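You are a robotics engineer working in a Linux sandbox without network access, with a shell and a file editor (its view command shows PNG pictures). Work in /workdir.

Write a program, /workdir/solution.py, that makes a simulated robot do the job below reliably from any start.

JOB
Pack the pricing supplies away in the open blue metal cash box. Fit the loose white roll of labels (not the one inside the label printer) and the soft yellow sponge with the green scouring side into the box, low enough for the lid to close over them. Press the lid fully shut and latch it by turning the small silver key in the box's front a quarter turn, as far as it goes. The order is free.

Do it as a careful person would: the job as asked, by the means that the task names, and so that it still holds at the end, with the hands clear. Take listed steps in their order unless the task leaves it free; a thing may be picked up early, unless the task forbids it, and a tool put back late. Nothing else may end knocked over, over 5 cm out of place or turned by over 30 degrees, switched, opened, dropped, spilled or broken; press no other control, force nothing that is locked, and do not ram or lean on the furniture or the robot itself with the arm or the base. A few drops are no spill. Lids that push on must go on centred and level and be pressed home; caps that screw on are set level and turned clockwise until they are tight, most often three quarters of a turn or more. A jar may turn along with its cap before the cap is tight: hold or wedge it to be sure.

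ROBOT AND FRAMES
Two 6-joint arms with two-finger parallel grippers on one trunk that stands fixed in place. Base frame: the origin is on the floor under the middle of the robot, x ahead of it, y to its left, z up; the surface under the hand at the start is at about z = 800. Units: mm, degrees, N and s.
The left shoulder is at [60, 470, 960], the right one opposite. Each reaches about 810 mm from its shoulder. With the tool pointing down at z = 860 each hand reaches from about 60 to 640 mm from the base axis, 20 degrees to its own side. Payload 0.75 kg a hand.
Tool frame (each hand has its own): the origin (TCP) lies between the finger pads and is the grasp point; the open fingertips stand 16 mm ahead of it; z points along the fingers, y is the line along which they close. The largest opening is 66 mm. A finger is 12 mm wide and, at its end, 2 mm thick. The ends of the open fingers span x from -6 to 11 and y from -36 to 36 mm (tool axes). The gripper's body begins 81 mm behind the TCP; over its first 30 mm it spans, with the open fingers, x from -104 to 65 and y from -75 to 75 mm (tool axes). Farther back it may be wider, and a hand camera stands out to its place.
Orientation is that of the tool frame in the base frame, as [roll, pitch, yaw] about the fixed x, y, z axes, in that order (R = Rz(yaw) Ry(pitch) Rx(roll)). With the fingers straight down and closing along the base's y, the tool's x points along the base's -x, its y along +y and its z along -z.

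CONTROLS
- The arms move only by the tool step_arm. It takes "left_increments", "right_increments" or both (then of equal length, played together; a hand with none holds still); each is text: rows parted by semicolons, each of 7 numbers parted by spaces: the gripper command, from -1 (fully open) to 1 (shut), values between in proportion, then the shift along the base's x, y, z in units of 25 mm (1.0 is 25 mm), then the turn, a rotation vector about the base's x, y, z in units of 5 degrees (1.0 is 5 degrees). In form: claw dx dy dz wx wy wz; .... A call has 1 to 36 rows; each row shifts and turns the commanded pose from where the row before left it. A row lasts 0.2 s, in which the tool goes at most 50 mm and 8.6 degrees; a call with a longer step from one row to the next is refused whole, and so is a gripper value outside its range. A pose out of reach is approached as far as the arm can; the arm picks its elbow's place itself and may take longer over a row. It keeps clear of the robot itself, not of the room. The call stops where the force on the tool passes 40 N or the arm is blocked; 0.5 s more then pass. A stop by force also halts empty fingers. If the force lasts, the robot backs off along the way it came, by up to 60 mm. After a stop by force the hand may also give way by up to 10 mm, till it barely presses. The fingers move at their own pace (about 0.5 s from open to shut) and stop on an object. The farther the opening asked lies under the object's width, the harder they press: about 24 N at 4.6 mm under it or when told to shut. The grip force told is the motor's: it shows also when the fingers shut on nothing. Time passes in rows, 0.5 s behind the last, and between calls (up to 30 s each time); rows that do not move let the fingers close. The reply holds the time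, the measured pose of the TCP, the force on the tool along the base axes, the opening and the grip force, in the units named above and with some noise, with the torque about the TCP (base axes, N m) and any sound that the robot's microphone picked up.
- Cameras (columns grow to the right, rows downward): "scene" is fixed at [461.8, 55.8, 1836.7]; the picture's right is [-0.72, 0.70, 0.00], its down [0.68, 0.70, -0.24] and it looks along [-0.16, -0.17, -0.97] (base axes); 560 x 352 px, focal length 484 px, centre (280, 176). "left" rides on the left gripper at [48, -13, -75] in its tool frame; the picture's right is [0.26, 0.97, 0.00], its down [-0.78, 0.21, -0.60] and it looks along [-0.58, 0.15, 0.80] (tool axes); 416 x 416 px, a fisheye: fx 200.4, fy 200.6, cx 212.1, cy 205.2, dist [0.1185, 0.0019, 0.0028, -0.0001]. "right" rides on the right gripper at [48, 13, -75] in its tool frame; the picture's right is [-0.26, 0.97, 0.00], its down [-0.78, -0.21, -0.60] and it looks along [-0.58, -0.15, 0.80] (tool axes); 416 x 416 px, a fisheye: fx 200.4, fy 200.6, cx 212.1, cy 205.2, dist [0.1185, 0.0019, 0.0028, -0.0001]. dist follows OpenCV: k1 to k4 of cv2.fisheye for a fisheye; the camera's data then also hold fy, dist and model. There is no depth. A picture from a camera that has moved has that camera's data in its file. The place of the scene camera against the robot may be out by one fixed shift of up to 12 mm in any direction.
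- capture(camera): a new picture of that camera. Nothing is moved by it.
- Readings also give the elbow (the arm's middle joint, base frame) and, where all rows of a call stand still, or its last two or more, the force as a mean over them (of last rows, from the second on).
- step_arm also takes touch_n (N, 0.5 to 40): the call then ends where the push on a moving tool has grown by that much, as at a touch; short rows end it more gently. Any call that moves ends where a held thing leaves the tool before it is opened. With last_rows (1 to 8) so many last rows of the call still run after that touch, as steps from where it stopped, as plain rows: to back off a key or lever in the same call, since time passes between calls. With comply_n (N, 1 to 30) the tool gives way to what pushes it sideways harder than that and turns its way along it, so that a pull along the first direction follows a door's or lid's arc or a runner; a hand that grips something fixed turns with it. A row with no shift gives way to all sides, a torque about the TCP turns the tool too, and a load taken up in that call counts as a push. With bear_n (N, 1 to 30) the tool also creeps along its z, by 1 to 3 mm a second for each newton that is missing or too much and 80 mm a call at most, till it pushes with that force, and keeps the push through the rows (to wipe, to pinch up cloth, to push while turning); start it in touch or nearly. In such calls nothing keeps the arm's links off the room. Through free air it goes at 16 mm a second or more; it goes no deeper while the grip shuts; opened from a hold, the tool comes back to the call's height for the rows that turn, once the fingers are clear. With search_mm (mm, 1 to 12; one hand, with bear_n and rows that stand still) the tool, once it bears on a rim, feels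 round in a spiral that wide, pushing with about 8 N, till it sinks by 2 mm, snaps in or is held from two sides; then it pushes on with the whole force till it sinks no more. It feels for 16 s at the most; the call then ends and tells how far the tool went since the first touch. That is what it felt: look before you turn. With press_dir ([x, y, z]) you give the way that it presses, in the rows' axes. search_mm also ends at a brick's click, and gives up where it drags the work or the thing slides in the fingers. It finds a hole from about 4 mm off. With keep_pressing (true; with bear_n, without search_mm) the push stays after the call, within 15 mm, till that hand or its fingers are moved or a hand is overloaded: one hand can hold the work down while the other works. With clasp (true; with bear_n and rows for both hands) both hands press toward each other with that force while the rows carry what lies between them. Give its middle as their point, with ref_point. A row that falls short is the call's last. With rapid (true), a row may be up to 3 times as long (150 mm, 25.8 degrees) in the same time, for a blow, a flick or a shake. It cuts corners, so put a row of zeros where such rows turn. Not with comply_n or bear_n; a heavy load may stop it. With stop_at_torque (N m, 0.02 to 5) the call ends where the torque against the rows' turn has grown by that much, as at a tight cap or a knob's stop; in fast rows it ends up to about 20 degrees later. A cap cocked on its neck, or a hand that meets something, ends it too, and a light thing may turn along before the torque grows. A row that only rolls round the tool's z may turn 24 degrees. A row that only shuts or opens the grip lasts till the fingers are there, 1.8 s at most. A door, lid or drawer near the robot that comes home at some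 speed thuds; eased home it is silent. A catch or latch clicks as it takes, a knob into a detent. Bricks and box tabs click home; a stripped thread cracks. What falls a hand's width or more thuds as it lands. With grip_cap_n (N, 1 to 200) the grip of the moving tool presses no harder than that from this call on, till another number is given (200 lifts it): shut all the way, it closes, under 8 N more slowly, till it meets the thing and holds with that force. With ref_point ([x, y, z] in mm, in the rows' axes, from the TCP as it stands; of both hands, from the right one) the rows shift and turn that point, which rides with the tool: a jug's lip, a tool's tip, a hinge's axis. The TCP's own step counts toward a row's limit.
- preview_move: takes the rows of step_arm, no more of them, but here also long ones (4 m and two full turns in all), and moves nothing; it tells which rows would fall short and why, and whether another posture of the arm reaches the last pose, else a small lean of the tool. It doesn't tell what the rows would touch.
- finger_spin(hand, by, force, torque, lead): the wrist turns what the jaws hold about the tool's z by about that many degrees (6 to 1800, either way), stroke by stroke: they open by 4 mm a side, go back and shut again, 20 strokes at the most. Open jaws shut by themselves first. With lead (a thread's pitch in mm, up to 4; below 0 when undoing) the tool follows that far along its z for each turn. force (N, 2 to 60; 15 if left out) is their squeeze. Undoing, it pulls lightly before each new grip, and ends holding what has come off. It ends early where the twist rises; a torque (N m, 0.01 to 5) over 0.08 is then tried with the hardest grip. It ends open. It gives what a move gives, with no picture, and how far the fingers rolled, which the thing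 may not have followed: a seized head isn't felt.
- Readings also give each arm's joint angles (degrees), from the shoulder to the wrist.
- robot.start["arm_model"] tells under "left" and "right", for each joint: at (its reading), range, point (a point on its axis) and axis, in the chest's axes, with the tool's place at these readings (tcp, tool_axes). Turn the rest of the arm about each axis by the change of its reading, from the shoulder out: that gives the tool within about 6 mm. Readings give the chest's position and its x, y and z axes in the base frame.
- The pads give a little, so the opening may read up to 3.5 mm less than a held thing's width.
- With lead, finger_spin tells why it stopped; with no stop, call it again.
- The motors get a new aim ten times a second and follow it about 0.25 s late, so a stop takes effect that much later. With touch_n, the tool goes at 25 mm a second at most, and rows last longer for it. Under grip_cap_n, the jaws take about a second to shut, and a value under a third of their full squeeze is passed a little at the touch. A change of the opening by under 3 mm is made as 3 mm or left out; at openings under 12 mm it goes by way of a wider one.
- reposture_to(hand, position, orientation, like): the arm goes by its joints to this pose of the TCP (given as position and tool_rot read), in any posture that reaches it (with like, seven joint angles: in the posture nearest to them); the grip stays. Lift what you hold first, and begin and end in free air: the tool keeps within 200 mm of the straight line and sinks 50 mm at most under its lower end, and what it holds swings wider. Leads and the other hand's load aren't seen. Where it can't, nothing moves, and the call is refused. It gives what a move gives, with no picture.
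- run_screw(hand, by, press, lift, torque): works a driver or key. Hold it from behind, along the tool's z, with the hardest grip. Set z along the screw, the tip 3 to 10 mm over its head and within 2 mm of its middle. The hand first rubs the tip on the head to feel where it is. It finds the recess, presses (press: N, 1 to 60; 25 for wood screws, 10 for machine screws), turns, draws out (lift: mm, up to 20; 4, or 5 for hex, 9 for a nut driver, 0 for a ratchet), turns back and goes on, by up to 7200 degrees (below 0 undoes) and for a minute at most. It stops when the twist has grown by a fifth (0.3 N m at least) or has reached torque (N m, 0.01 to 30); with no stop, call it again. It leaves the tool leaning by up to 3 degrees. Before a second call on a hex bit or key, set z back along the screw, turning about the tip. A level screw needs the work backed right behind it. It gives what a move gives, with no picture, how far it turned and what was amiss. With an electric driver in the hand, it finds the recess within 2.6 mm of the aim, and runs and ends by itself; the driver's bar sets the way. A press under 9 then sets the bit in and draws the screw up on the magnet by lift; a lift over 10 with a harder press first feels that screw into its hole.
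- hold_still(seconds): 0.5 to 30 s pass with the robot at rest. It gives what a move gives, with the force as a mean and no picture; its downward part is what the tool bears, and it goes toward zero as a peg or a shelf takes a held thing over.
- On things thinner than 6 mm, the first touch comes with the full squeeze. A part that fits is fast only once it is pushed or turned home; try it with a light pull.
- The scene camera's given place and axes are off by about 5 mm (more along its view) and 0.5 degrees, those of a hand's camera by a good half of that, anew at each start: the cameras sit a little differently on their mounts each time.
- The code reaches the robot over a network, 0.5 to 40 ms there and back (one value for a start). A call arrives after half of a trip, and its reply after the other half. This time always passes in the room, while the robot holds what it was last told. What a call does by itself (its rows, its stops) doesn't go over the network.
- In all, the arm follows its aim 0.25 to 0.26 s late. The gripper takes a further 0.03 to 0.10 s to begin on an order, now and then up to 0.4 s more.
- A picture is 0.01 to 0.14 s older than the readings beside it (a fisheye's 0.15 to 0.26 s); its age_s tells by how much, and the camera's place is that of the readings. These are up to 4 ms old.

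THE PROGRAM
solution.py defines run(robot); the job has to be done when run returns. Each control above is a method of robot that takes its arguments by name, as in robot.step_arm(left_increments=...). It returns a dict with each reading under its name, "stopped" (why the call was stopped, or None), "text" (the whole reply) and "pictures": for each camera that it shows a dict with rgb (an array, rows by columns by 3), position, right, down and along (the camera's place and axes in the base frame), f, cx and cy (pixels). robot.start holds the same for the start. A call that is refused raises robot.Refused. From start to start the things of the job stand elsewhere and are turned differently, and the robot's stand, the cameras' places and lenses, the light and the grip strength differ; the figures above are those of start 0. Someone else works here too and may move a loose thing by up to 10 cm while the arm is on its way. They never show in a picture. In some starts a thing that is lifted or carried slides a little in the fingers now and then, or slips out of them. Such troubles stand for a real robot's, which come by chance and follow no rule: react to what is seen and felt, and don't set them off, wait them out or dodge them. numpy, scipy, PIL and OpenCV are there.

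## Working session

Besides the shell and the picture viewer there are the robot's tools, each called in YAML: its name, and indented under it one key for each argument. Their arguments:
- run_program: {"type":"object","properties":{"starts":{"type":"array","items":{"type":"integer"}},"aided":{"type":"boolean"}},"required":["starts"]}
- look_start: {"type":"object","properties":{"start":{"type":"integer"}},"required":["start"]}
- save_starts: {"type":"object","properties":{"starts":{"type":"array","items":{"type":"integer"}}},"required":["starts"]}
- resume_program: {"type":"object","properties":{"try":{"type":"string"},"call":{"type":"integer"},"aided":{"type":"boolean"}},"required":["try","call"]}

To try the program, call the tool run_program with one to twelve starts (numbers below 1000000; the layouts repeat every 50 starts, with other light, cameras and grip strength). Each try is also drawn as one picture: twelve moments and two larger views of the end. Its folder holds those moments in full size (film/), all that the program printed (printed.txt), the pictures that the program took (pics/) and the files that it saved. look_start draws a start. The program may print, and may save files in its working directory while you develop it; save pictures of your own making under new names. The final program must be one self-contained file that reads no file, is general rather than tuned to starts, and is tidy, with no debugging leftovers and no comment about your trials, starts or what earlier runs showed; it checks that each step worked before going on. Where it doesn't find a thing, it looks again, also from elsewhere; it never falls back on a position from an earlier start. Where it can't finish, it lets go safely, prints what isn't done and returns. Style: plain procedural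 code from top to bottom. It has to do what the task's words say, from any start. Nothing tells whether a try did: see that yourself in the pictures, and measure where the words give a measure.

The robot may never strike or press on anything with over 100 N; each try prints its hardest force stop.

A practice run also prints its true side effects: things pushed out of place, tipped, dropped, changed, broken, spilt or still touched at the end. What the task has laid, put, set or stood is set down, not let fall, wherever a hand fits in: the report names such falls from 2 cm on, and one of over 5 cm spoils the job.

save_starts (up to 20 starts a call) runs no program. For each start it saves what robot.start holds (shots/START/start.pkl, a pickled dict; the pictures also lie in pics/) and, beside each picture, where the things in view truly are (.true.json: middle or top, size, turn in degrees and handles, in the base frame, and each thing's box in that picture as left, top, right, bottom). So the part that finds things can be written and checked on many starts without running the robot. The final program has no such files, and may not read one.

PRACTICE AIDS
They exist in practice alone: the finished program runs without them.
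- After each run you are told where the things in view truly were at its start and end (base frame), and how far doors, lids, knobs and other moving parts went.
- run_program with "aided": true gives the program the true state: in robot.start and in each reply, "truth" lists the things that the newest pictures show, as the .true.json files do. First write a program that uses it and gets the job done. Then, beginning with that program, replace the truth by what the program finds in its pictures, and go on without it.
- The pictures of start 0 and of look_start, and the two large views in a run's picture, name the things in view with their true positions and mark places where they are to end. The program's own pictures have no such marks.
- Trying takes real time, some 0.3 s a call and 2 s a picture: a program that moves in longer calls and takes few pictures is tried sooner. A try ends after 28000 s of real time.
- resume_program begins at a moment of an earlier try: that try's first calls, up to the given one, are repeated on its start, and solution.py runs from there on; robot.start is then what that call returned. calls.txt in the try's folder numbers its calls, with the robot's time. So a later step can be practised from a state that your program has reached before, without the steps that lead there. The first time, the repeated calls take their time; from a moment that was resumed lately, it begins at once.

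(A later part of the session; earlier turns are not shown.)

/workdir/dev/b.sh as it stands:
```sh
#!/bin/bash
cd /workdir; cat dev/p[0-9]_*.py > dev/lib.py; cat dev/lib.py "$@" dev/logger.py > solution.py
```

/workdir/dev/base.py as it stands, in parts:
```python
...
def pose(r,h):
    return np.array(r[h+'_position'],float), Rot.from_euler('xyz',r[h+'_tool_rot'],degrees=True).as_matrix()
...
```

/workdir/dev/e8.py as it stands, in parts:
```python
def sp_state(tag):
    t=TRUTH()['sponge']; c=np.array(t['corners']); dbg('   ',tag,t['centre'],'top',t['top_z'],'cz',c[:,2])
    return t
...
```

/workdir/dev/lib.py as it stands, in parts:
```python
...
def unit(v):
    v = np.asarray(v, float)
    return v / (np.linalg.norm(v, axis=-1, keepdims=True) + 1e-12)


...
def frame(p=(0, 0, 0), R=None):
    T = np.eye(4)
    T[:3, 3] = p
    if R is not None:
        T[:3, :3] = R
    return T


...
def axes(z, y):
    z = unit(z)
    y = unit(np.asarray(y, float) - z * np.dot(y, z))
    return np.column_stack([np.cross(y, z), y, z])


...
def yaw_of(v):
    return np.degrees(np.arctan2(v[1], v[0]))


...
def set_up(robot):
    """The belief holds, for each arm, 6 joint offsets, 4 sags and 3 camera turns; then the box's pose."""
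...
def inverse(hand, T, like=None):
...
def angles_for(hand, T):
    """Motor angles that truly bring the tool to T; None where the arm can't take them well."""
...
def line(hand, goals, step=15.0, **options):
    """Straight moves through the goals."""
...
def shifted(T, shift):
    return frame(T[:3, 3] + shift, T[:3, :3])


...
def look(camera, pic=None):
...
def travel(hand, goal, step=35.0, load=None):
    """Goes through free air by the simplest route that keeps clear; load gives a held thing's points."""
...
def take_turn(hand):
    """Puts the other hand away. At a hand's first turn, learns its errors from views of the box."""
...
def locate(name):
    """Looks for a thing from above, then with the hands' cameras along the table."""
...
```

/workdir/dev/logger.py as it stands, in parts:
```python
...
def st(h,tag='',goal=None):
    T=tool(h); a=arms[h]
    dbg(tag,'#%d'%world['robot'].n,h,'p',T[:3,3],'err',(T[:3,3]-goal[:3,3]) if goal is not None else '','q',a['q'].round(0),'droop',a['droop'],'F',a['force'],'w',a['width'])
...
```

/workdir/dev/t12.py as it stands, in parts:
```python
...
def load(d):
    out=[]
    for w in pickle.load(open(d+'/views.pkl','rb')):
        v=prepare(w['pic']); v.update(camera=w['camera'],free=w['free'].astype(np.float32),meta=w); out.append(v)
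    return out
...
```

```bash
cd /workdir; cat dev/p7_pack.py dev/logger.py dev/e6.py dev/e7.py dev/e8.py dev/sheet.py dev/replay.py; cat shots/0/*.true.json | head -c 3000; ls shots/0 shots/0/pics
```

```text
# ---------------------------------------------------------------- packing

def raise_hand(hand, rise, **options):
    """Goes up, and toward the shoulder too where straight up is out of reach."""
    inward = unit((arms[hand]["shoulder"] - tool(hand)[:3, 3]) * [1, 1, 0])
    for back in (0, 15, 30, 50):
        goal = shifted(tool(hand), rise * Z + back * inward)
        if angles_for(hand, goal) is not None:
            break
    return line(hand, [goal], 10, **options)


def pick_up(hand, name, grip):
    """Homes in on the thing with the hand's camera, grips and lifts it. Gives the grip as it came out."""
    thing = world["things"][name]
    pose = best_pick(hand, name, grip)[1]
    set_fingers(hand, 66)
    travel(hand, hover(thing, pose @ grip, 70))
    for above, within in ((70, 25), (30, 8), (10, 6)):
        settle(hand, hover(thing, pose @ grip, above), 1.5, 2)
        seen = find_thing(name, look(hand), around(pose[:3, 3], 90))
        dbg('  seen',above,None if seen is None else (seen['pose'][:2,3],round(yaw_of(seen['pose'][:3,0]),1),round(seen['score'],2),round(seen['share'],2)))
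        if seen is None or seen["height"] != thing["height"] or np.linalg.norm(seen["pose"][:3, 3] - pose[:3, 3]) > within:
            raise_hand(hand, 75 - above)
            raise Trouble("the %s is not where it was" % name)
        pose = best_pick(hand, name, grip, pose @ grip)[1] if False else match_turn(seen, pose)
    goal = pose @ grip
    settle(hand, hover(thing, goal, 6), 1.0)
    st(hand,'over',hover(thing, goal, 6))
    line(hand, [goal], 4, free=False, rest=2)
    st(hand,'down',goal); look(hand)
    if tool(hand)[2, 3] - goal[2, 3] > 9:
        raise_hand(hand, 70)
        raise Trouble("the fingers did not go down beside the %s" % name)
    held = inv(pose) @ tool(hand)
    r=set_fingers(hand, 0, grip_cap_n=20 if name == "roll" else 8)
    st(hand,'shut',goal); dbg(r[hand+'_grasp_force']); look(hand)
    reply = line(hand, [shifted(goal, CARRY * Z)], 8)
    st(hand,'up',shifted(goal, CARRY * Z)); look(hand); dbg(TRUTH()['sponge' if name=='sponge' else 'label roll'])
    if reply["stopped"] or arms[hand]["width"] < 8:
        raise Trouble("the %s slipped from the fingers" % name)
    return held


def match_turn(seen, pose):
    """The thing's newly seen frame, turned by its symmetry to lie nearest to the former one."""
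    change = yaw_of(pose[:3, 0]) - yaw_of(seen["pose"][:3, 0])
    return seen["pose"] @ flat(0, 0, change if seen["round"] else 180 * round(change / 180), 0)


def put_down(hand, name, grip, held, spots):
    thing = world["things"][name]
    spot = best_place(hand, name, grip, spots)[1]
    load = apply(inv(held), thing_points(thing))
    travel(hand, shifted(box_frame() @ spot @ held, CARRY * Z), 20, load)
    box = sight(hand)
    dbg('  box',None if box is None else box[:3,3],world['belief'][26:])
    goal = (box_frame() if box is None else box) @ spot @ held
    settle(hand, shifted(goal, (CARRY - 8) * Z), 2, 2)
    line(hand, [shifted(goal, 15 * Z)], 8)
    st(hand,'low',shifted(goal, 15 * Z))
    line(hand, [shifted(goal, -3 * Z)], 4, free=False, rest=2)
    st(hand,'set',goal)
    set_fingers(hand, 66, grip_cap_n=200)
    st(hand,'open',goal); look(hand)
    raise_hand(hand, CARRY + 10)
    seen = find_thing(name, look(hand), around((goal @ inv(held))[:3, 3], 70))
    dbg('  placed',spot[:2,3],None if seen is None else apply(inv(box_frame()),seen['pose'][:3,3]),TRUTH()['sponge' if name=='sponge' else 'label roll'])


def pack(name):
    locate(name)
    spots = list(spots_in_box(name))
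    cost, hand, grip = best_carry(name, spots)
    take_turn(hand)
    locate(name)
    held = pick_up(hand, name, grip)
    put_down(hand, name, grip, held, spots)


# ---- dev harness
import pickle as _pk, traceback as _tb
np.set_printoptions(precision=1, suppress=True, linewidth=200)
_LOG=[]
def dbg(*a):
    print(*a,file=open('trace.txt','a'))
class _Rob:
    def __init__(s,r): s._r=r; s.start=r.start; s.Refused=r.Refused; _LOG.append(('start',{},r.start)); s.n=0
    def __getattr__(s,n):
        f=getattr(s._r,n)
        def g(**k):
            r=f(**k); s.n+=1; _LOG.append((n,k,r))
            if n=='step_arm':
                h='left' if 'left_increments' in k else 'right'
                if r['stopped'] or 'sound' in r['text'] or 'hear' in r['text'] or len(k)>1:
                    dbg('   call',s.n,h,{a:b for a,b in k.items() if 'incr' not in a},'STOP' if r['stopped'] else '',r['stopped'],[l for l in r['text'].split('\n') if not l.startswith(('left','right','chest','clock'))])
            return r
        return g
def TRUTH():
    T={}
    for n,k,r in _LOG:
        for t in r.get('truth',[]) or []: T[t['name']+('_top' if 'top' in t else '')]=t
    return T
def st(h,tag='',goal=None):
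    T=tool(h); a=arms[h]
    dbg(tag,'#%d'%world['robot'].n,h,'p',T[:3,3],'err',(T[:3,3]-goal[:3,3]) if goal is not None else '','q',a['q'].round(0),'droop',a['droop'],'F',a['force'],'w',a['width'])
_run=run
def run(robot):
    try: _run(_Rob(robot))
    except Exception:
        dbg(_tb.format_exc()); raise
    finally: _pk.dump(_LOG,open('log.pkl','wb'))
_VIEWS=[]; _look=look
def look(camera,pic=None):
    v=_look(camera,pic); _VIEWS.append(dict(name=camera,n=world['robot'].n,pic=pic or _LOG[-1][2]['pictures'][camera],camera=v['camera'],free=v['free']>0,box=box_frame(),lid=world['lid'],tool=tool(camera) if camera in HANDS else None,truth=TRUTH())); return v
_run2=run
def run(robot):
    try: _run2(robot)
    finally: _pk.dump(_VIEWS,open('views.pkl','wb'))
def run(robot):
    set_up(robot)
    for h in HANDS: look(h,robot.start['pictures'][h])
    world['belief'][26:29]=box_from_above(look('scene',robot.start['pictures']['scene']))[:3]
    pack('roll'); pack('sponge'); park('left'); look('scene')
def sp_state(tag):
    t=TRUTH()['sponge']; c=np.array(t['corners']); dbg('   ',tag,t['centre'],'top',t['top_z'],'cz',c[:,2])
    return t
def rolled(T,ang,about):
    R=turn(T[:3,0]*[1,1,0]*ang); return frame(about+R@(T[:3,3]-about),R@T[:3,:3])
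def run(robot):
    set_up(robot)
    for h in HANDS: look(h,robot.start['pictures'][h])
    world['belief'][26:29]=box_from_above(look('scene',robot.start['pictures']['scene']))[:3]
    h='left'; name='sponge'; locate(name); take_turn(h); thing=locate(name)
    grip=grip_frame(thing,0,1); pose=best_pick(h,name,grip)[1]
    travel(h,hover(thing,pose@grip,70))
    def again():
        nonlocal pose
        for above in (40,15):
            line(h,[hover(thing,pose@grip,above)],8); seen=find_thing(name,look(h),around(pose[:3,3],90)); pose=match_turn(seen,pose)
        sp_state('est %s dz %.1f sh %.2f'%(pose[:2,3],seen['dz'],seen['share']))
    for k,(w,deep) in enumerate(((60,8),(60,14),(57,8),(57,8),(57,14),(54,8),(54,8),(54,14),(51,8),(51,8))):
        s=1 if k%2 else -1; roll=12
        again(); G=pose@grip
        a=apply(pose,[0,33*s,24]); R=turn(pose[:3,0]*-roll*s)
        G0=shifted(G,Z*16); G1=frame(a+R@(G0[:3,3]-a),R@G0[:3,:3]); y=pose[:3,1]*s; G=shifted(G,Z*(deep-8))
        line(h,[shifted(G1,6*y+18*Z)],5); line(h,[shifted(G1,6*y)],3,free=False)
        line(h,[shifted(G1,-4*y),shifted(G0,-10*y-Z*2),shifted(G,-12*y)],2,free=False); look(h); sp_state('down')
        r=set_fingers(h,w); dbg('W',w,deep,arms[h]['width'],r['left_grasp_force']); line(h,[shifted(G,-12*y+40*Z),shifted(G,30*Z)],8); look(h); sp_state('lifted')
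        line(h,[shifted(G,-2*Z)],5,free=False); set_fingers(h,66); line(h,[shifted(G,70*Z)],5); look(h); t=sp_state('left')
        if t['centre'][2]>820: break
def sp_state(tag):
    t=TRUTH()['sponge']; c=np.array(t['corners']); dbg('   ',tag,t['centre'],'top',t['top_z'],'cz',c[:,2])
    return t
def rolled(T,ang,about):
    R=turn(T[:3,0]*[1,1,0]*ang); return frame(about+R@(T[:3,3]-about),R@T[:3,:3])
def run(robot):
    set_up(robot)
    for h in HANDS: look(h,robot.start['pictures'][h])
    world['belief'][26:29]=box_from_above(look('scene',robot.start['pictures']['scene']))[:3]
    h='left'; name='sponge'; locate(name); take_turn(h); thing=locate(name)
    grip=grip_frame(thing,0,1); pose=best_pick(h,name,grip)[1]
    travel(h,hover(thing,pose@grip,70))
    def again():
        nonlocal pose
        for above in (40,15):
            line(h,[hover(thing,pose@grip,above)],8); seen=find_thing(name,look(h),around(pose[:3,3],90)); pose=match_turn(seen,pose)
        sp_state('est %s dz %.1f sh %.2f'%(pose[:2,3],seen['dz'],seen['share']))
    again()
    ax=pose[:3,0]*np.sign(pose[1,0]); d=unit(ax*0.7-Z*0.7)
    travel('right',frame(pose[:3,3]-ax*105+Z*30,axes(d,np.cross(Z,d))))
    for k,(w,deep) in enumerate(((66,8),(60,18),(60,8))):
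        s=-1; roll=12
        again(); G=pose@grip
        a=apply(pose,[0,33*s,24]); R=turn(pose[:3,0]*-roll*s)
        G0=shifted(G,Z*16); G1=frame(a+R@(G0[:3,3]-a),R@G0[:3,:3]); y=pose[:3,1]*s; G=shifted(G,Z*(deep-8))
        line(h,[shifted(G1,6*y+18*Z)],5); line(h,[shifted(G1,6*y)],3,free=False)
        line(h,[shifted(G1,-4*y),shifted(G0,-10*y-Z*2),shifted(G,-12*y)],2,free=False); look('right'); sp_state('down')
        r=set_fingers(h,w); dbg('W',w,deep,arms[h]['width'],r['left_grasp_force']); line(h,[shifted(G,(0 if w<66 else -12)*y)],5,free=False); look('right')
        set_fingers(h,66); G=tool(h)
        for up in (6,12,18,24,32,45):
            line(h,[shifted(G,up*Z)],3); look('right'); t=sp_state('up %d %s'%(up,tool(h)[:3,3]))
        if t['centre'][2]>820: break
import sys,glob,cv2,numpy as np,os
def sheet(files,out='dev/a.png',n=4,size=416):
    ims=[]
    for f in files:
        im=cv2.imread(f); s=size/max(im.shape[:2]); im=cv2.resize(im,None,fx=s,fy=s,interpolation=cv2.INTER_CUBIC if s>1 else cv2.INTER_AREA)
        c=np.zeros((size,size,3),np.uint8); c[:im.shape[0],:im.shape[1]]=im[:size,:size]
        cv2.putText(c,os.path.basename(f)[:-4],(4,16),0,0.5,(0,255,255),1); ims.append(c)
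    while len(ims)%n: ims.append(ims[0]*0)
    cv2.imwrite(out,np.vstack([np.hstack(ims[i:i+n]) for i in range(0,len(ims),n)]))
if __name__=='__main__':
    sheet(sys.argv[3:],n=int(sys.argv[1]),size=int(sys.argv[2]))
import sys,pickle,runpy,os
d=sys.argv[1]; L=pickle.load(open(d+'/log.pkl','rb'))
class Rob:
    Refused=ValueError
    def __init__(s): s.start=L[0][2]; s.i=0
    def __getattr__(s,n):
        def g(**k):
            s.i+=1
            if s.i>=len(L) or L[s.i][0]!=n: raise SystemExit('replay ends at %d'%s.i)
            return L[s.i][2]
        return g
os.makedirs('/tmp/rp',exist_ok=True); os.chdir('/tmp/rp'); open('trace.txt','w')
runpy.run_path('/workdir/solution.py')['run'](Rob())
shots/0:
pics
start.pkl

shots/0/pics:
000_left.json
000_left.png
000_left.true.json
000_right.json
000_right.png
000_right.true.json
000_scene.json
000_scene.png
000_scene.true.jsoncat: 'shots/0/*.true.json': No such file or directory
```

```bash
cd /workdir; python3 -c "
import json
for t in json.load(open('shots/0/pics/000_scene.true.json')): print(t)
" | cut -c1-900; cat runs/012_start9/trace.txt | cut -c1-200 | tail -30; ls runs/012_start9 runs/012_start9/pics | head -60
```

```text
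time_s
things
    est [347.2 247.8] dz -0.1 sh 0.89 [341.0, 252.0, 816.0] top 832.0 cz [803. 817. 829. 803.]
    down [329.0, 256.0, 816.0] top 832.0 cz [803. 803. 817. 803.]
W 60 8 60.4 1.5
    lifted [339.0, 251.0, 846.0] top 862.0 cz [858. 858. 833. 833.]
    left [334.0, 250.0, 856.0] top 884.0 cz [860. 859. 852. 853.]
runs/012_start9:
calls.txt
film
film.png
log.pkl
pics
printed.txt
solution.py
trace.txt
views.pkl

runs/012_start9/pics:
000_left.json
000_left.png
000_right.json
000_right.png
000_scene.json
000_scene.png
004_scene.json
004_scene.png
008_left.json
008_left.png
010_left.json
010_left.png
013_left.json
013_left.png
015_left.json
015_left.png
018_scene.json
018_scene.png
022_left.json
022_left.png
024_left.json
024_left.png
030_left.json
030_left.png
033_left.json
033_left.png
039_left.json
039_left.png
```

View /workdir/start0/pics/000_scene.png

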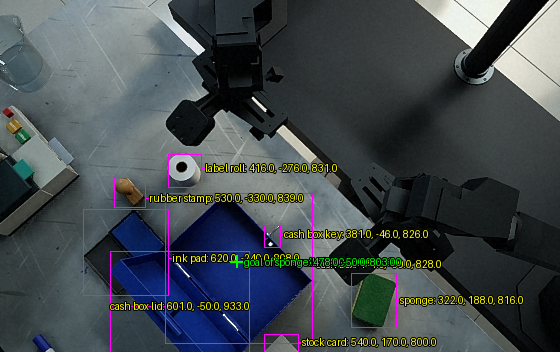

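```bash
cd /workdir; python3 -c "
import json
for t in json.load(open('shots/0/pics/000_scene.true.json'))['things']: print(t)
" | cut -c1-700; python3 dev/sheet.py 3 520 runs/012_start9/pics/024_left.png runs/012_start9/pics/030_left.png runs/012_start9/pics/033_left.png runs/012_start9/pics/039_left.png runs/011_start3/film/*11*.png runs/012_start9/film/*11*.png; ls runs/012_start9/film; cat runs/013_start9/trace.txt | cut -c1-250 | tail -12
```

```text
{'name': 'label roll', 'centre': [416.0, -276.0, 831.0], 'size': [58.0, 58.0, 62.0], 'yaw': -35.0, 'tilt': 0, 'foot_top_z': [800.0, 862.0], 'box': [168, 154, 201, 187]}
{'name': 'cash box', 'top': [478.0, -50.0, 803.0], 'size': [238.0, 140.0], 'yaw': -90.0}
{'name': 'sponge', 'centre': [322.0, 188.0, 816.0], 'corners': [[375.0, 179.0, 803.0], [350.0, 234.0, 803.0], [269.0, 197.0, 817.0], [294.0, 142.0, 803.0]], 'top_z': 832.0, 'box': [351, 273, 396, 327]}
{'name': 'cash box lid', 'centre': [601.0, -50.0, 933.0], 'handles': [[608.0, -50.0, 1021.0]], 'moves': 'turns', 'axis': [0.0, 1.0, 0.0], 'pivot': [556.0, -50.0, 853.0], 'now': 105.0, 'shut_open': [0.0, 105.0], 'box': [110, 251, 249, 352]}
{'name': 'cash box key', 'centre': [381.0, -46.0, 826.0], 'handles': [[363.0, -50.0, 827.0]], 'moves': 'turns', 'axis': [1.0, 0.0, 0.0], 'pivot': [386.0, -50.0, 827.0], 'now': -0.0, 'shut_open': [0.0, 90.0], 'box': [264, 225, 280, 247]}
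{'name': 'cash box', 'centre': [471.0, -50.0, 828.0], 'size': [250.0, 177.0, 57.0], 'yaw': -90.0, 'tilt': 0, 'foot_top_z': [800.0, 856.0], 'box': [165, 193, 312, 343]}
{'name': 'rubber stamp', 'centre': [530.0, -330.0, 839.0], 'size': [62.0, 32.0, 78.0], 'yaw': -90.0, 'tilt': 0, 'foot_top_z': [800.0, 878.0], 'handles': [[530.0, -330.0, 861.0]], 'box': [114, 177, 145, 207]}
{'name': 'stock card', 'centre': [540.0, 170.0, 800.0], 'size': [127.0, 76.0, 1.0], 'yaw': -90.0, 'tilt': 0, 'foot_top_z': [800.0, 801.0], 'box': [264, 334, 298, 352]}
{'name': 'ink pad', 'centre': [620.0, -240.0, 808.0], 'size': [110.0, 144.0, 16.0], 'yaw': -90.0, 'tilt': 0, 'foot_top_z': [800.0, 816.0], 'box': [83, 209, 168, 295]}
00_0s.png
01_6s.png
02_6s.png
03_11s.png
04_17s.png
05_25s.png
06_30s.png
07_36s.png
08_42s.png
09_48s.png
10_53s.png
11_53s.png
   call 20 right {} STOP stopped in row 22 (right hand): the force on the tool passed its limit at 40 N (the readings are from after the stop); the commanded pose is now the measured one ['stops so far: 1, the hardest at 40 N', 'stopped in row 22 (ri
Traceback (most recent call last):
  File "solution.py", line 1100, in run
    try: _run(_Rob(robot))
         ~~~~^^^^^^^^^^^^^
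  File "solution.py", line 1057, in run
    travel('right',frame(pose[:3,3]-ax*105+Z*30,axes(d,np.cross(Z,d))))
    ~~~~~~^^^^^^^^^^^^^^^^^^^^^^^^^^^^^^^^^^^^^^^^^^^^^^^^^^^^^^^^^^^^^
  File "solution.py", line 752, in travel
    raise Trouble("the %s arm was stopped: %s" % (hand, reply["stopped"]))
<run_path>.Trouble: the right arm was stopped: stopped in row 22 (right hand): the force on the tool passed its limit at 40 N (the readings are from after the stop); the commanded pose is now the measured one
```

View /workdir/dev/a.png

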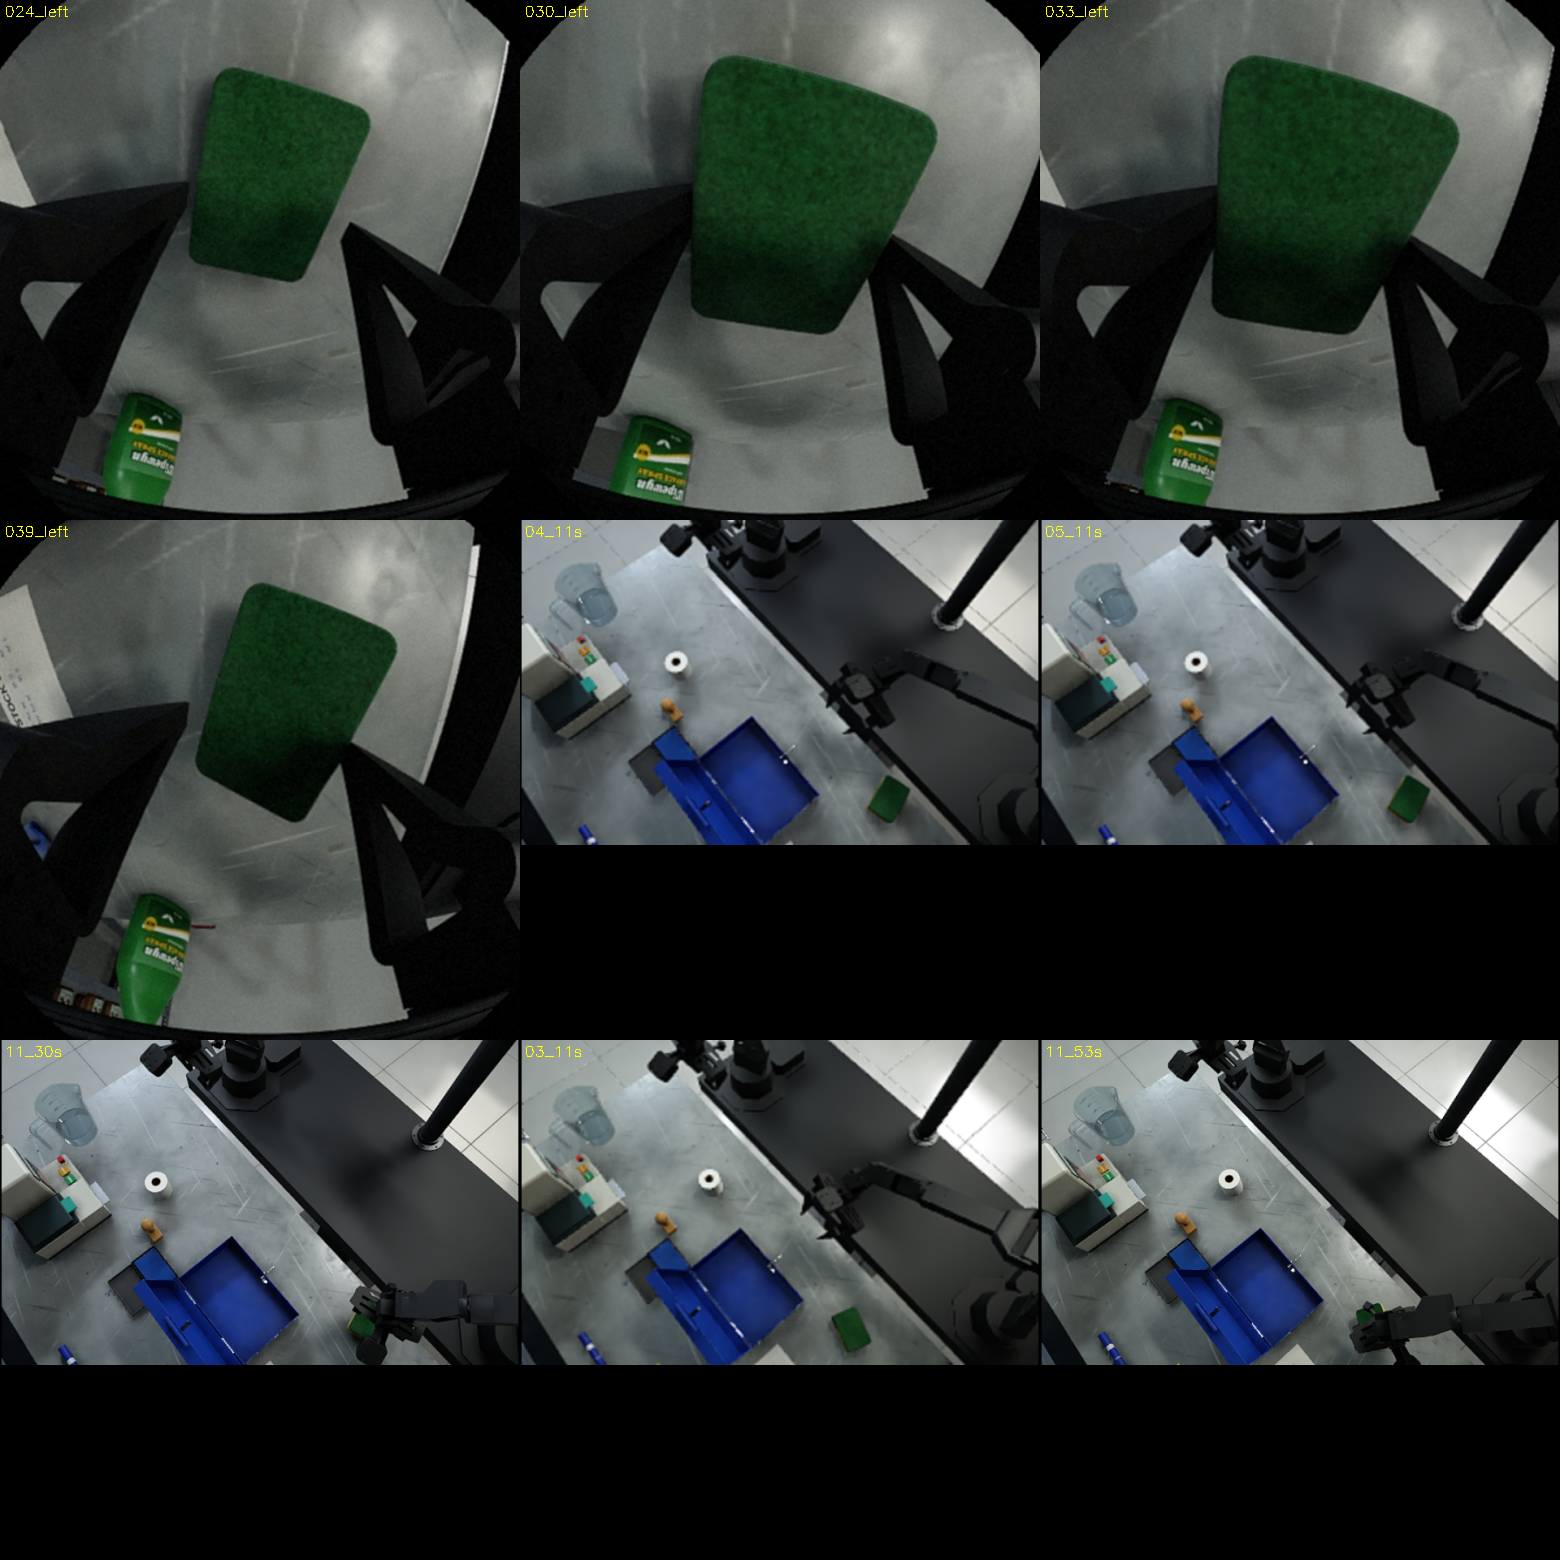

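```bash
cd /workdir; python3 - <<'E'
s=open('dev/e8.py').read()
s=s.replace("h='left'; name='sponge'; locate(name); take_turn(h); thing=locate(name)","h='left'; name='sponge'; locate(name); take_turn('right'); take_turn(h); thing=locate(name)")
s=s.replace("travel('right',frame(pose[:3,3]-ax*105+Z*30,axes(d,np.cross(Z,d))))","d=unit(ax*0.85-Z*0.52); W=frame(pose[:3,3]-ax*85+Z*32,axes(d,np.cross(Z,d))); travel('right',shifted(W,Z*40-ax*30)); line('right',[W],6); st('right','watch',W)")
s=s.replace("((66,8),(60,18),(60,8))","((66,8),(60,8),(50,8))")
s=s.replace("line(h,[shifted(G1,-4*y),shifted(G0,-10*y-Z*2),shifted(G,-12*y)],2,free=False); look('right'); sp_state('down')","line(h,[shifted(G1,-4*y)],2,free=False); look('right'); line(h,[shifted(G0,-10*y-Z*2)],2,free=False); look('right'); line(h,[shifted(G,-12*y)],2,free=False); look('right'); sp_state('down')")
s=s.replace("(6,12,18,24,32,45)","(10,18,26,45)")
open('dev/e8.py','w').write(s)
E
dev/b.sh dev/e8.py
```

```text
(no output)
```

run_program:
  starts: [9]
  aided: true

```text
start 9: the program crashed; ended at 52 s after 29 calls; force stops 0; side effects: none; picture: runs/014_start9/film.png
truly, at the start (base frame, mm): label roll middle [365.0, -287.0, 831.0], turned 55.0 degrees; cash box top [478.0, 0.0, 803.0], turned -90.0 degrees; sponge middle [341.0, 252.0, 816.0]; cash box lid middle [601.0, 0.0, 933.0], turned to 105.0 degrees (shut 0.0, open 105.0); cash box key middle [381.0, 4.0, 826.0], turned to -0.0 degrees (shut 0.0, open 90.0); cash box middle [471.0, 0.0, 828.0], turned -90.0 degrees; rubber stamp middle [530.0, -280.0, 839.0], turned -90.0 degrees; stock card middle [540.0, 220.0, 800.0], turned -90.0 degrees
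truly, at the end (base frame, mm): label roll middle [365.0, -287.0, 831.0], turned 55.0 degrees; cash box top [478.0, 0.0, 803.0], turned -90.0 degrees; sponge middle [341.0, 252.0, 816.0]; cash box lid middle [601.0, 0.0, 933.0], turned to 105.0 degrees (shut 0.0, open 105.0); cash box key middle [381.0, 4.0, 826.0], turned to -0.0 degrees (shut 0.0, open 90.0); stock card middle [540.0, 220.0, 800.0], turned -90.0 degrees; cash box middle [471.0, 0.0, 828.0], turned -90.0 degrees; spray bottle middle [525.0, 580.0, 935.0], turned -70.0 degrees; rubber stamp middle [530.0, -280.0, 839.0], turned -90.0 degrees; measuring jug middle [530.0, -660.0, 872.0], turned 10.0 degrees; print key middle [612.0, -516.0, 852.0], slid to -0.0 (shut 0.0, open 3.0)
truly, parts that move: cash box lid turns from 0 (shut) to 105 (open) degrees: 105 at the start, 105 to 105 on the way, 105 at the end; cash box key turns from 0 (shut) to 90 (open) degrees: -0 at the start, -0 to -0 on the way, -0 at the end; print key slides from 0 (shut) to 3 (open) mm: -0 at the start, -0 to -0 on the way, -0 at the end; spray bottle trigger turns from 0 (shut) to 20 (open) degrees: -0 at the start, -0 to -0 on the way, -0 at the end
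Traceback (most recent call last):
  File "solution.py", line 1109, in run
    try: _run2(robot)
         ~~~~~^^^^^^^
  File "solution.py", line 1100, in run
    try: _run(_Rob(robot))
         ~~~~^^^^^^^^^^^^^
  File "solution.py", line 1057, in run
    d=unit(ax*0.85-Z*0.52); W=frame(pose[:3,3]-ax*85+Z*32,axes(d,np.cross(Z,d))); travel('right',shifted(W,Z*40-ax*30)); line('right',[W],6); st('right','watch',W)
                                                                                  ~~~~~~^^^^^^^^^^^^^^^^^^^^^^^^^^^^^^^
  File "solution.py", line 749, in travel
    raise Trouble("the %s arm finds no free way" % hand)
<run_path>.Trouble: the right arm finds no free way
```

```bash
cd /workdir; cat > dev/t13.py <<'E'
import sys,pickle; sys.path.insert(0,'dev')
from lib import *
np.set_printoptions(precision=1,suppress=True)
class R: start=pickle.load(open('shots/9/start.pkl','rb'))
set_up(R)
import json
t=[t for t in json.load(open('shots/9/pics/000_scene.true.json'))['things'] if t['name']=='sponge'][0]; print(t)
c=np.array(t['centre']);c[2]=800; k=np.array(t['corners']); 
for a in (k[1]-k[0],k[2]-k[1]): print(np.linalg.norm(a[:2]),yaw_of(a))
ax=unit((k[2]-k[1])*[1,1,0]) if np.linalg.norm((k[2]-k[1])[:2])>75 else unit((k[1]-k[0])*[1,1,0]); ax*=np.sign(ax[1])
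for pitch in (25,32,38,45):
  for back in (85,100,120):
    d=ax*np.cos(np.radians(pitch))-Z*np.sin(np.radians(pitch)); W=frame(c-ax*back+Z*34,axes(d,np.cross(Z,d)))
    print(pitch,back,inverse('right',W), angles_for('right',shifted(W,Z*40-ax*30)) is not None)
E
python3 dev/t13.py
```

```text
{'name': 'sponge', 'centre': [341.0, 252.0, 816.0], 'corners': [[384.0, 285.0, 803.0], [327.0, 304.0, 817.0], [298.0, 219.0, 829.0], [355.0, 200.0, 803.0]], 'top_z': 832.0, 'box': [336, 289, 379, 338]}
60.08327554319921 161.565051177078
89.81091247727082 -108.83843355798076
25 85 [  67.5   51.2   76.4  164.9   13.  -166.9] True
25 100 [  67.4   48.8   81.5  167.1   15.6 -169.2] True
25 120 [  67.2   45.9   87.8  168.9   19.  -171.2] True
32 85 [  67.5   50.6   72.7  111.7    3.3 -113.6] False
32 100 [  67.4   48.    78.   141.6    5.1 -143.6] False
32 120 [  67.3   44.9   84.6  156.     8.1 -158.3] False
38 85 [ 67.6  50.9  68.3  17.4   9.3 -19.3] False
38 100 [ 67.5  48.1  73.9  25.4   6.7 -27.5] False
38 120 [ 67.4  44.7  80.9  49.7   3.9 -51.9] False
45 85 [67.7 52.3 61.4  6.6 21.4 -8.6] True
45 100 [ 67.6  49.2  67.7   7.9  18.3 -10. ] True
45 120 [ 67.5  45.4  75.2  10.3  14.6 -12.5] True
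```

```bash
cd /workdir; sed -i 's/d=unit(ax\*0.85-Z\*0.52); W=frame(pose\[:3,3\]-ax\*85+Z\*32/d=unit(ax*0.69-Z*0.72); W=frame(pose[:3,3]-ax*95+Z*26/' dev/e8.py; grep -c "ax\*0.69" dev/e8.py; dev/b.sh dev/e8.py
```

```text
1
```

run_program:
  starts: [9]
  aided: true

```text
start 9: the program ran to its end; ended at 83 s after 55 calls; force stops 0; side effects: sponge is still touched; picture: runs/015_start9/film.png
truly, at the start (base frame, mm): label roll middle [365.0, -287.0, 831.0], turned 55.0 degrees; cash box top [478.0, 0.0, 803.0], turned -90.0 degrees; sponge middle [341.0, 252.0, 816.0]; cash box lid middle [601.0, 0.0, 933.0], turned to 105.0 degrees (shut 0.0, open 105.0); cash box key middle [381.0, 4.0, 826.0], turned to -0.0 degrees (shut 0.0, open 90.0); cash box middle [471.0, 0.0, 828.0], turned -90.0 degrees; rubber stamp middle [530.0, -280.0, 839.0], turned -90.0 degrees; stock card middle [540.0, 220.0, 800.0], turned -90.0 degrees
truly, at the end (base frame, mm): label roll middle [365.0, -287.0, 831.0], turned 55.0 degrees; cash box top [478.0, 0.0, 803.0], turned -90.0 degrees; sponge middle [319.0, 256.0, 829.0]; cash box lid middle [601.0, 0.0, 933.0], turned to 105.0 degrees (shut 0.0, open 105.0); cash box key middle [381.0, 4.0, 826.0], turned to -0.0 degrees (shut 0.0, open 90.0); stock card middle [540.0, 220.0, 800.0], turned -90.0 degrees; cash box middle [471.0, 0.0, 828.0], turned -90.0 degrees; price card middle [703.0, 250.0, 844.0], turned -90.0 degrees; spray bottle middle [525.0, 580.0, 935.0], turned -70.0 degrees; spray bottle trigger middle [513.0, 614.0, 1025.0], turned to -0.0 degrees (shut 0.0, open 20.0); microfibre cloth middle [713.0, 477.0, 819.0], its own corners [[753.0, 581.0, 803.0], [809.0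, 453.0, 803.0], [640.0, 404.0, 803.0], [715.0, 532.0, 845.0]], 32% lying open
truly, parts that move: cash box lid turns from 0 (shut) to 105 (open) degrees: 105 at the start, 105 to 105 on the way, 105 at the end; cash box key turns from 0 (shut) to 90 (open) degrees: -0 at the start, -0 to -0 on the way, -0 at the end; print key slides from 0 (shut) to 3 (open) mm: -0 at the start, -0 to -0 on the way, -0 at the end; spray bottle trigger turns from 0 (shut) to 20 (open) degrees: -0 at the start, -0 to -0 on the way, -0 at the end
```

```bash
cd /workdir; cat runs/015_start9/trace.txt | cut -c1-200 | tail -40; ls runs/015_start9/pics/*right.png | tr '\n' ' ' | sed 's/runs.015_start9.pics.//g'
```

```text
    est [346.9 246.8] dz 0.3 sh 0.89 [341.0, 252.0, 816.0] top 832.0 cz [803. 817. 829. 803.]
watch #31 right p [315.5 157.1 827.9] err [-0.1  0.  -0.6] q [ 67.  50.  66.  13.  19. -11.] droop [ 0.3  0.  -2.2 -0.4  0.7  0.4] F [ -9.3 -20.4   3.2] w 66.1
    est [346.6 246.7] dz 0.2 sh 0.85 [341.0, 252.0, 816.0] top 832.0 cz [803. 817. 829. 803.]
    down [329.0, 256.0, 816.0] top 832.0 cz [803. 803. 817. 803.]
W 66 8 66.1 0.1
    up 10 [334.6 255.8 839. ] [327.0, 257.0, 816.0] top 832.0 cz [829. 803. 803. 829.]
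    up 18 [334.7 255.3 843.7] [327.0, 257.0, 817.0] top 833.0 cz [829. 804. 804. 829.]
    up 26 [334.4 255.3 852.7] [325.0, 255.0, 820.0] top 840.0 cz [832. 812. 808. 828.]
    up 45 [334.7 254.7 869.7] [319.0, 256.0, 829.0] top 857.0 cz [833. 831. 826. 827.]
000_right.png 008_right.png 010_right.png 013_right.png 015_right.png 049_right.png 051_right.png 054_right.png 057_right.png 060_right.png 063_right.png 065_right.png 067_right.png 
```

```bash
cd /workdir; python3 - <<'E'
import cv2,numpy as np
ims=[]
for n in (49,51,54,57,60,63,65,67):
    im=cv2.imread('runs/015_start9/pics/%03d_right.png'%n)[20:200,120:330]
    im=(255*(im/255.)**0.5).astype(np.uint8)
    im=cv2.resize(im,None,fx=2.3,fy=2.3,interpolation=cv2.INTER_CUBIC); cv2.putText(im,str(n),(4,16),0,0.6,(0,255,255),1); ims.append(im)
cv2.imwrite('dev/a.png',np.vstack([np.hstack(ims[:4]),np.hstack(ims[4:])]))
E
```

```text
(no output)
```

View /workdir/dev/a.png

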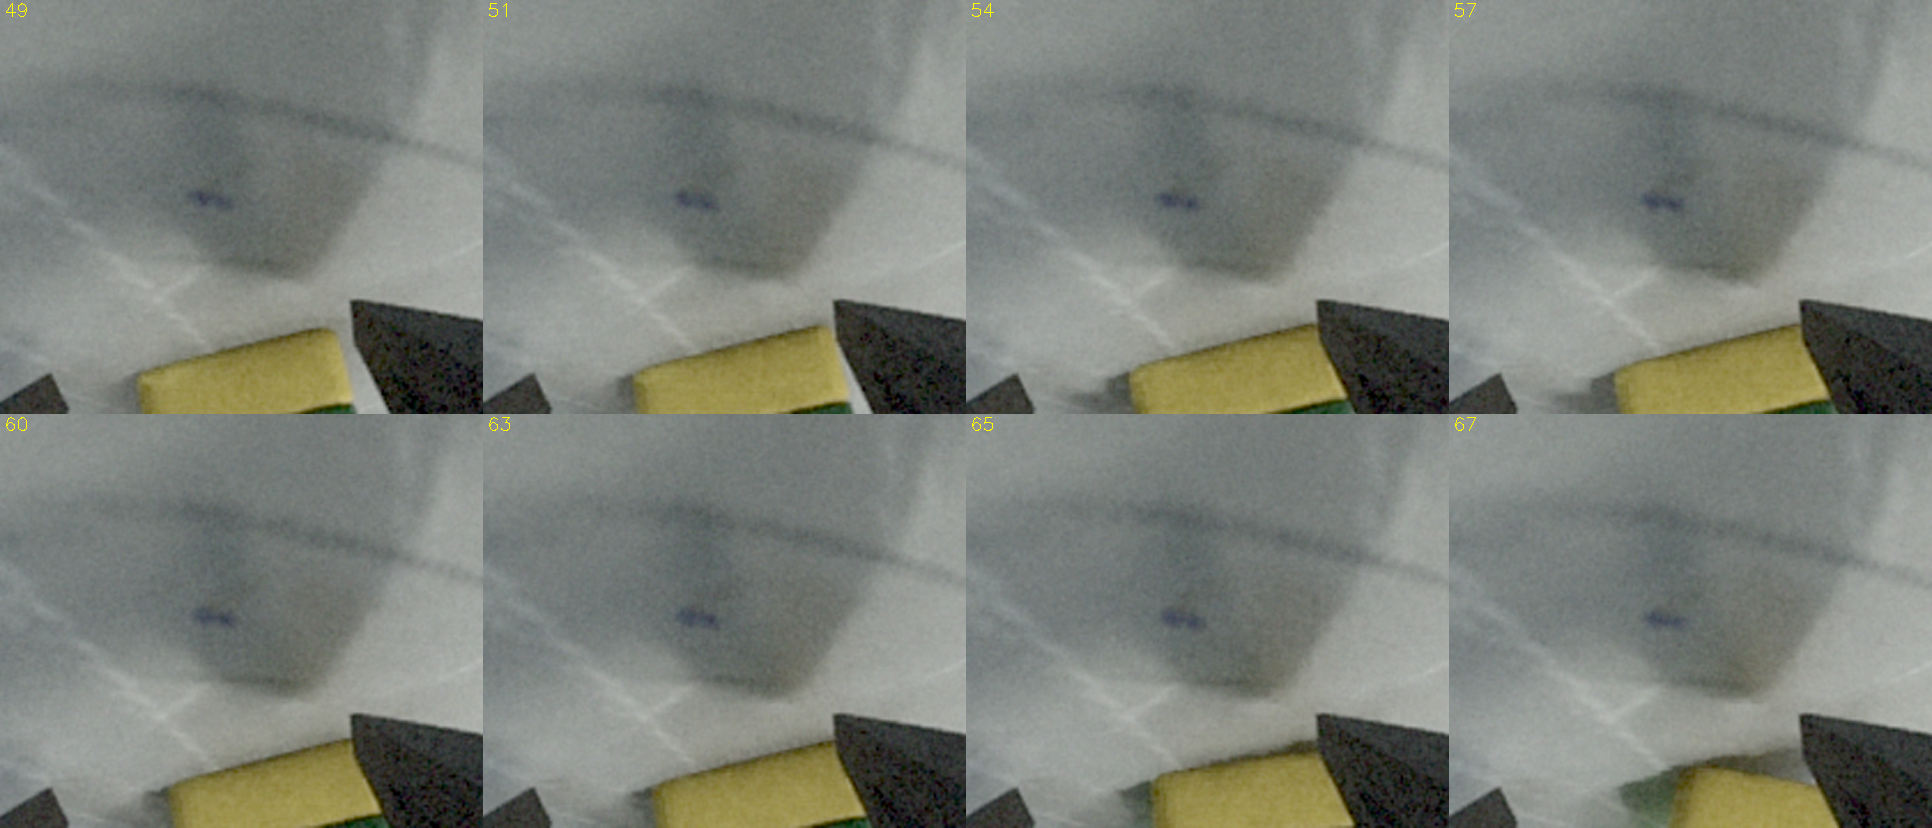

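```bash
cd /workdir; python3 - <<'E'
import cv2,numpy as np
ims=[]
for n in (49,51,54,57,60,63,65,67):
    im=cv2.imread('runs/015_start9/pics/%03d_right.png'%n)[150:330,140:320]
    im=(255*(im/255.)**0.5).astype(np.uint8)
    im=cv2.resize(im,None,fx=2.2,fy=2.2,interpolation=cv2.INTER_CUBIC)[::-1,::-1].copy(); cv2.putText(im,str(n),(4,16),0,0.6,(0,255,255),1); ims.append(im)
cv2.imwrite('dev/a.png',np.vstack([np.hstack(ims[:4]),np.hstack(ims[4:])]))
E
```

```text
(no output)
```

View /workdir/dev/a.png

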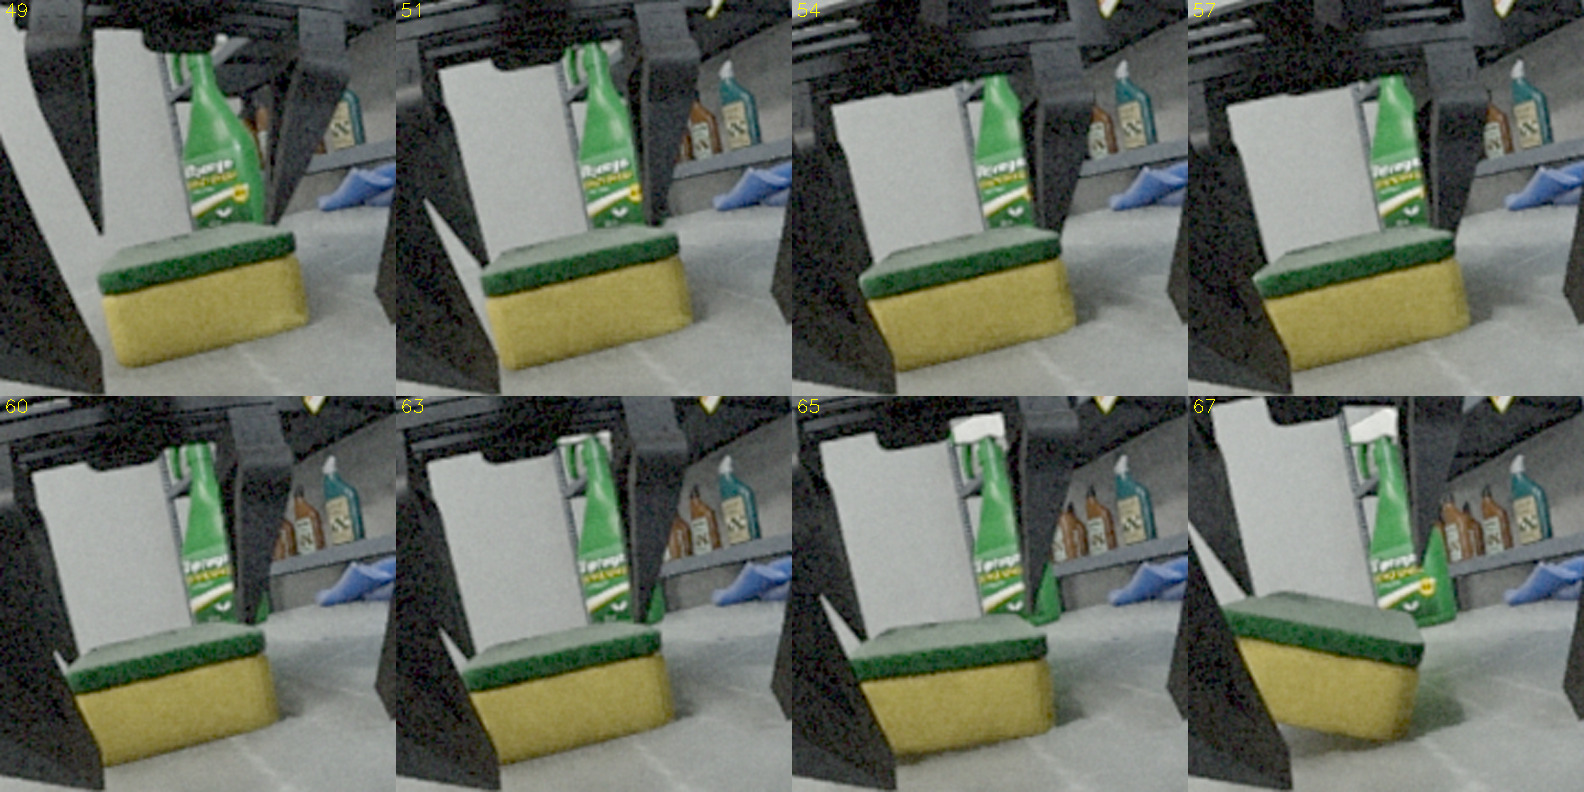

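```bash
cd /workdir; python3 - <<'E'
import cv2,numpy as np
ims=[]
for f,(x,y) in (('015_start9/pics/049_right',(275,222)),('015_start9/pics/051_right',(280,212)),('015_start9/pics/065_right',(288,220)),('015_start9/pics/067_right',(290,236)),('012_start9/pics/030_left',(296,192)),('012_start9/pics/030_left',(138,165)),('012_start9/pics/039_left',(279,183)),('012_start9/pics/024_left',(279,183))):
    im=cv2.imread('runs/'+f+'.png')[y-30:y+30,x-30:x+30]
    im=(255*(im/255.)**0.45).astype(np.uint8)
    im=cv2.resize(im,None,fx=6,fy=6,interpolation=cv2.INTER_CUBIC)
    if 'right' in f: im=im[::-1,::-1].copy()
    cv2.putText(im,f[-9:],(4,16),0,0.6,(0,255,255),1); ims.append(im)
cv2.imwrite('dev/a.png',np.vstack([np.hstack(ims[:4]),np.hstack(ims[4:])]))
E
```

```text
(no output)
```

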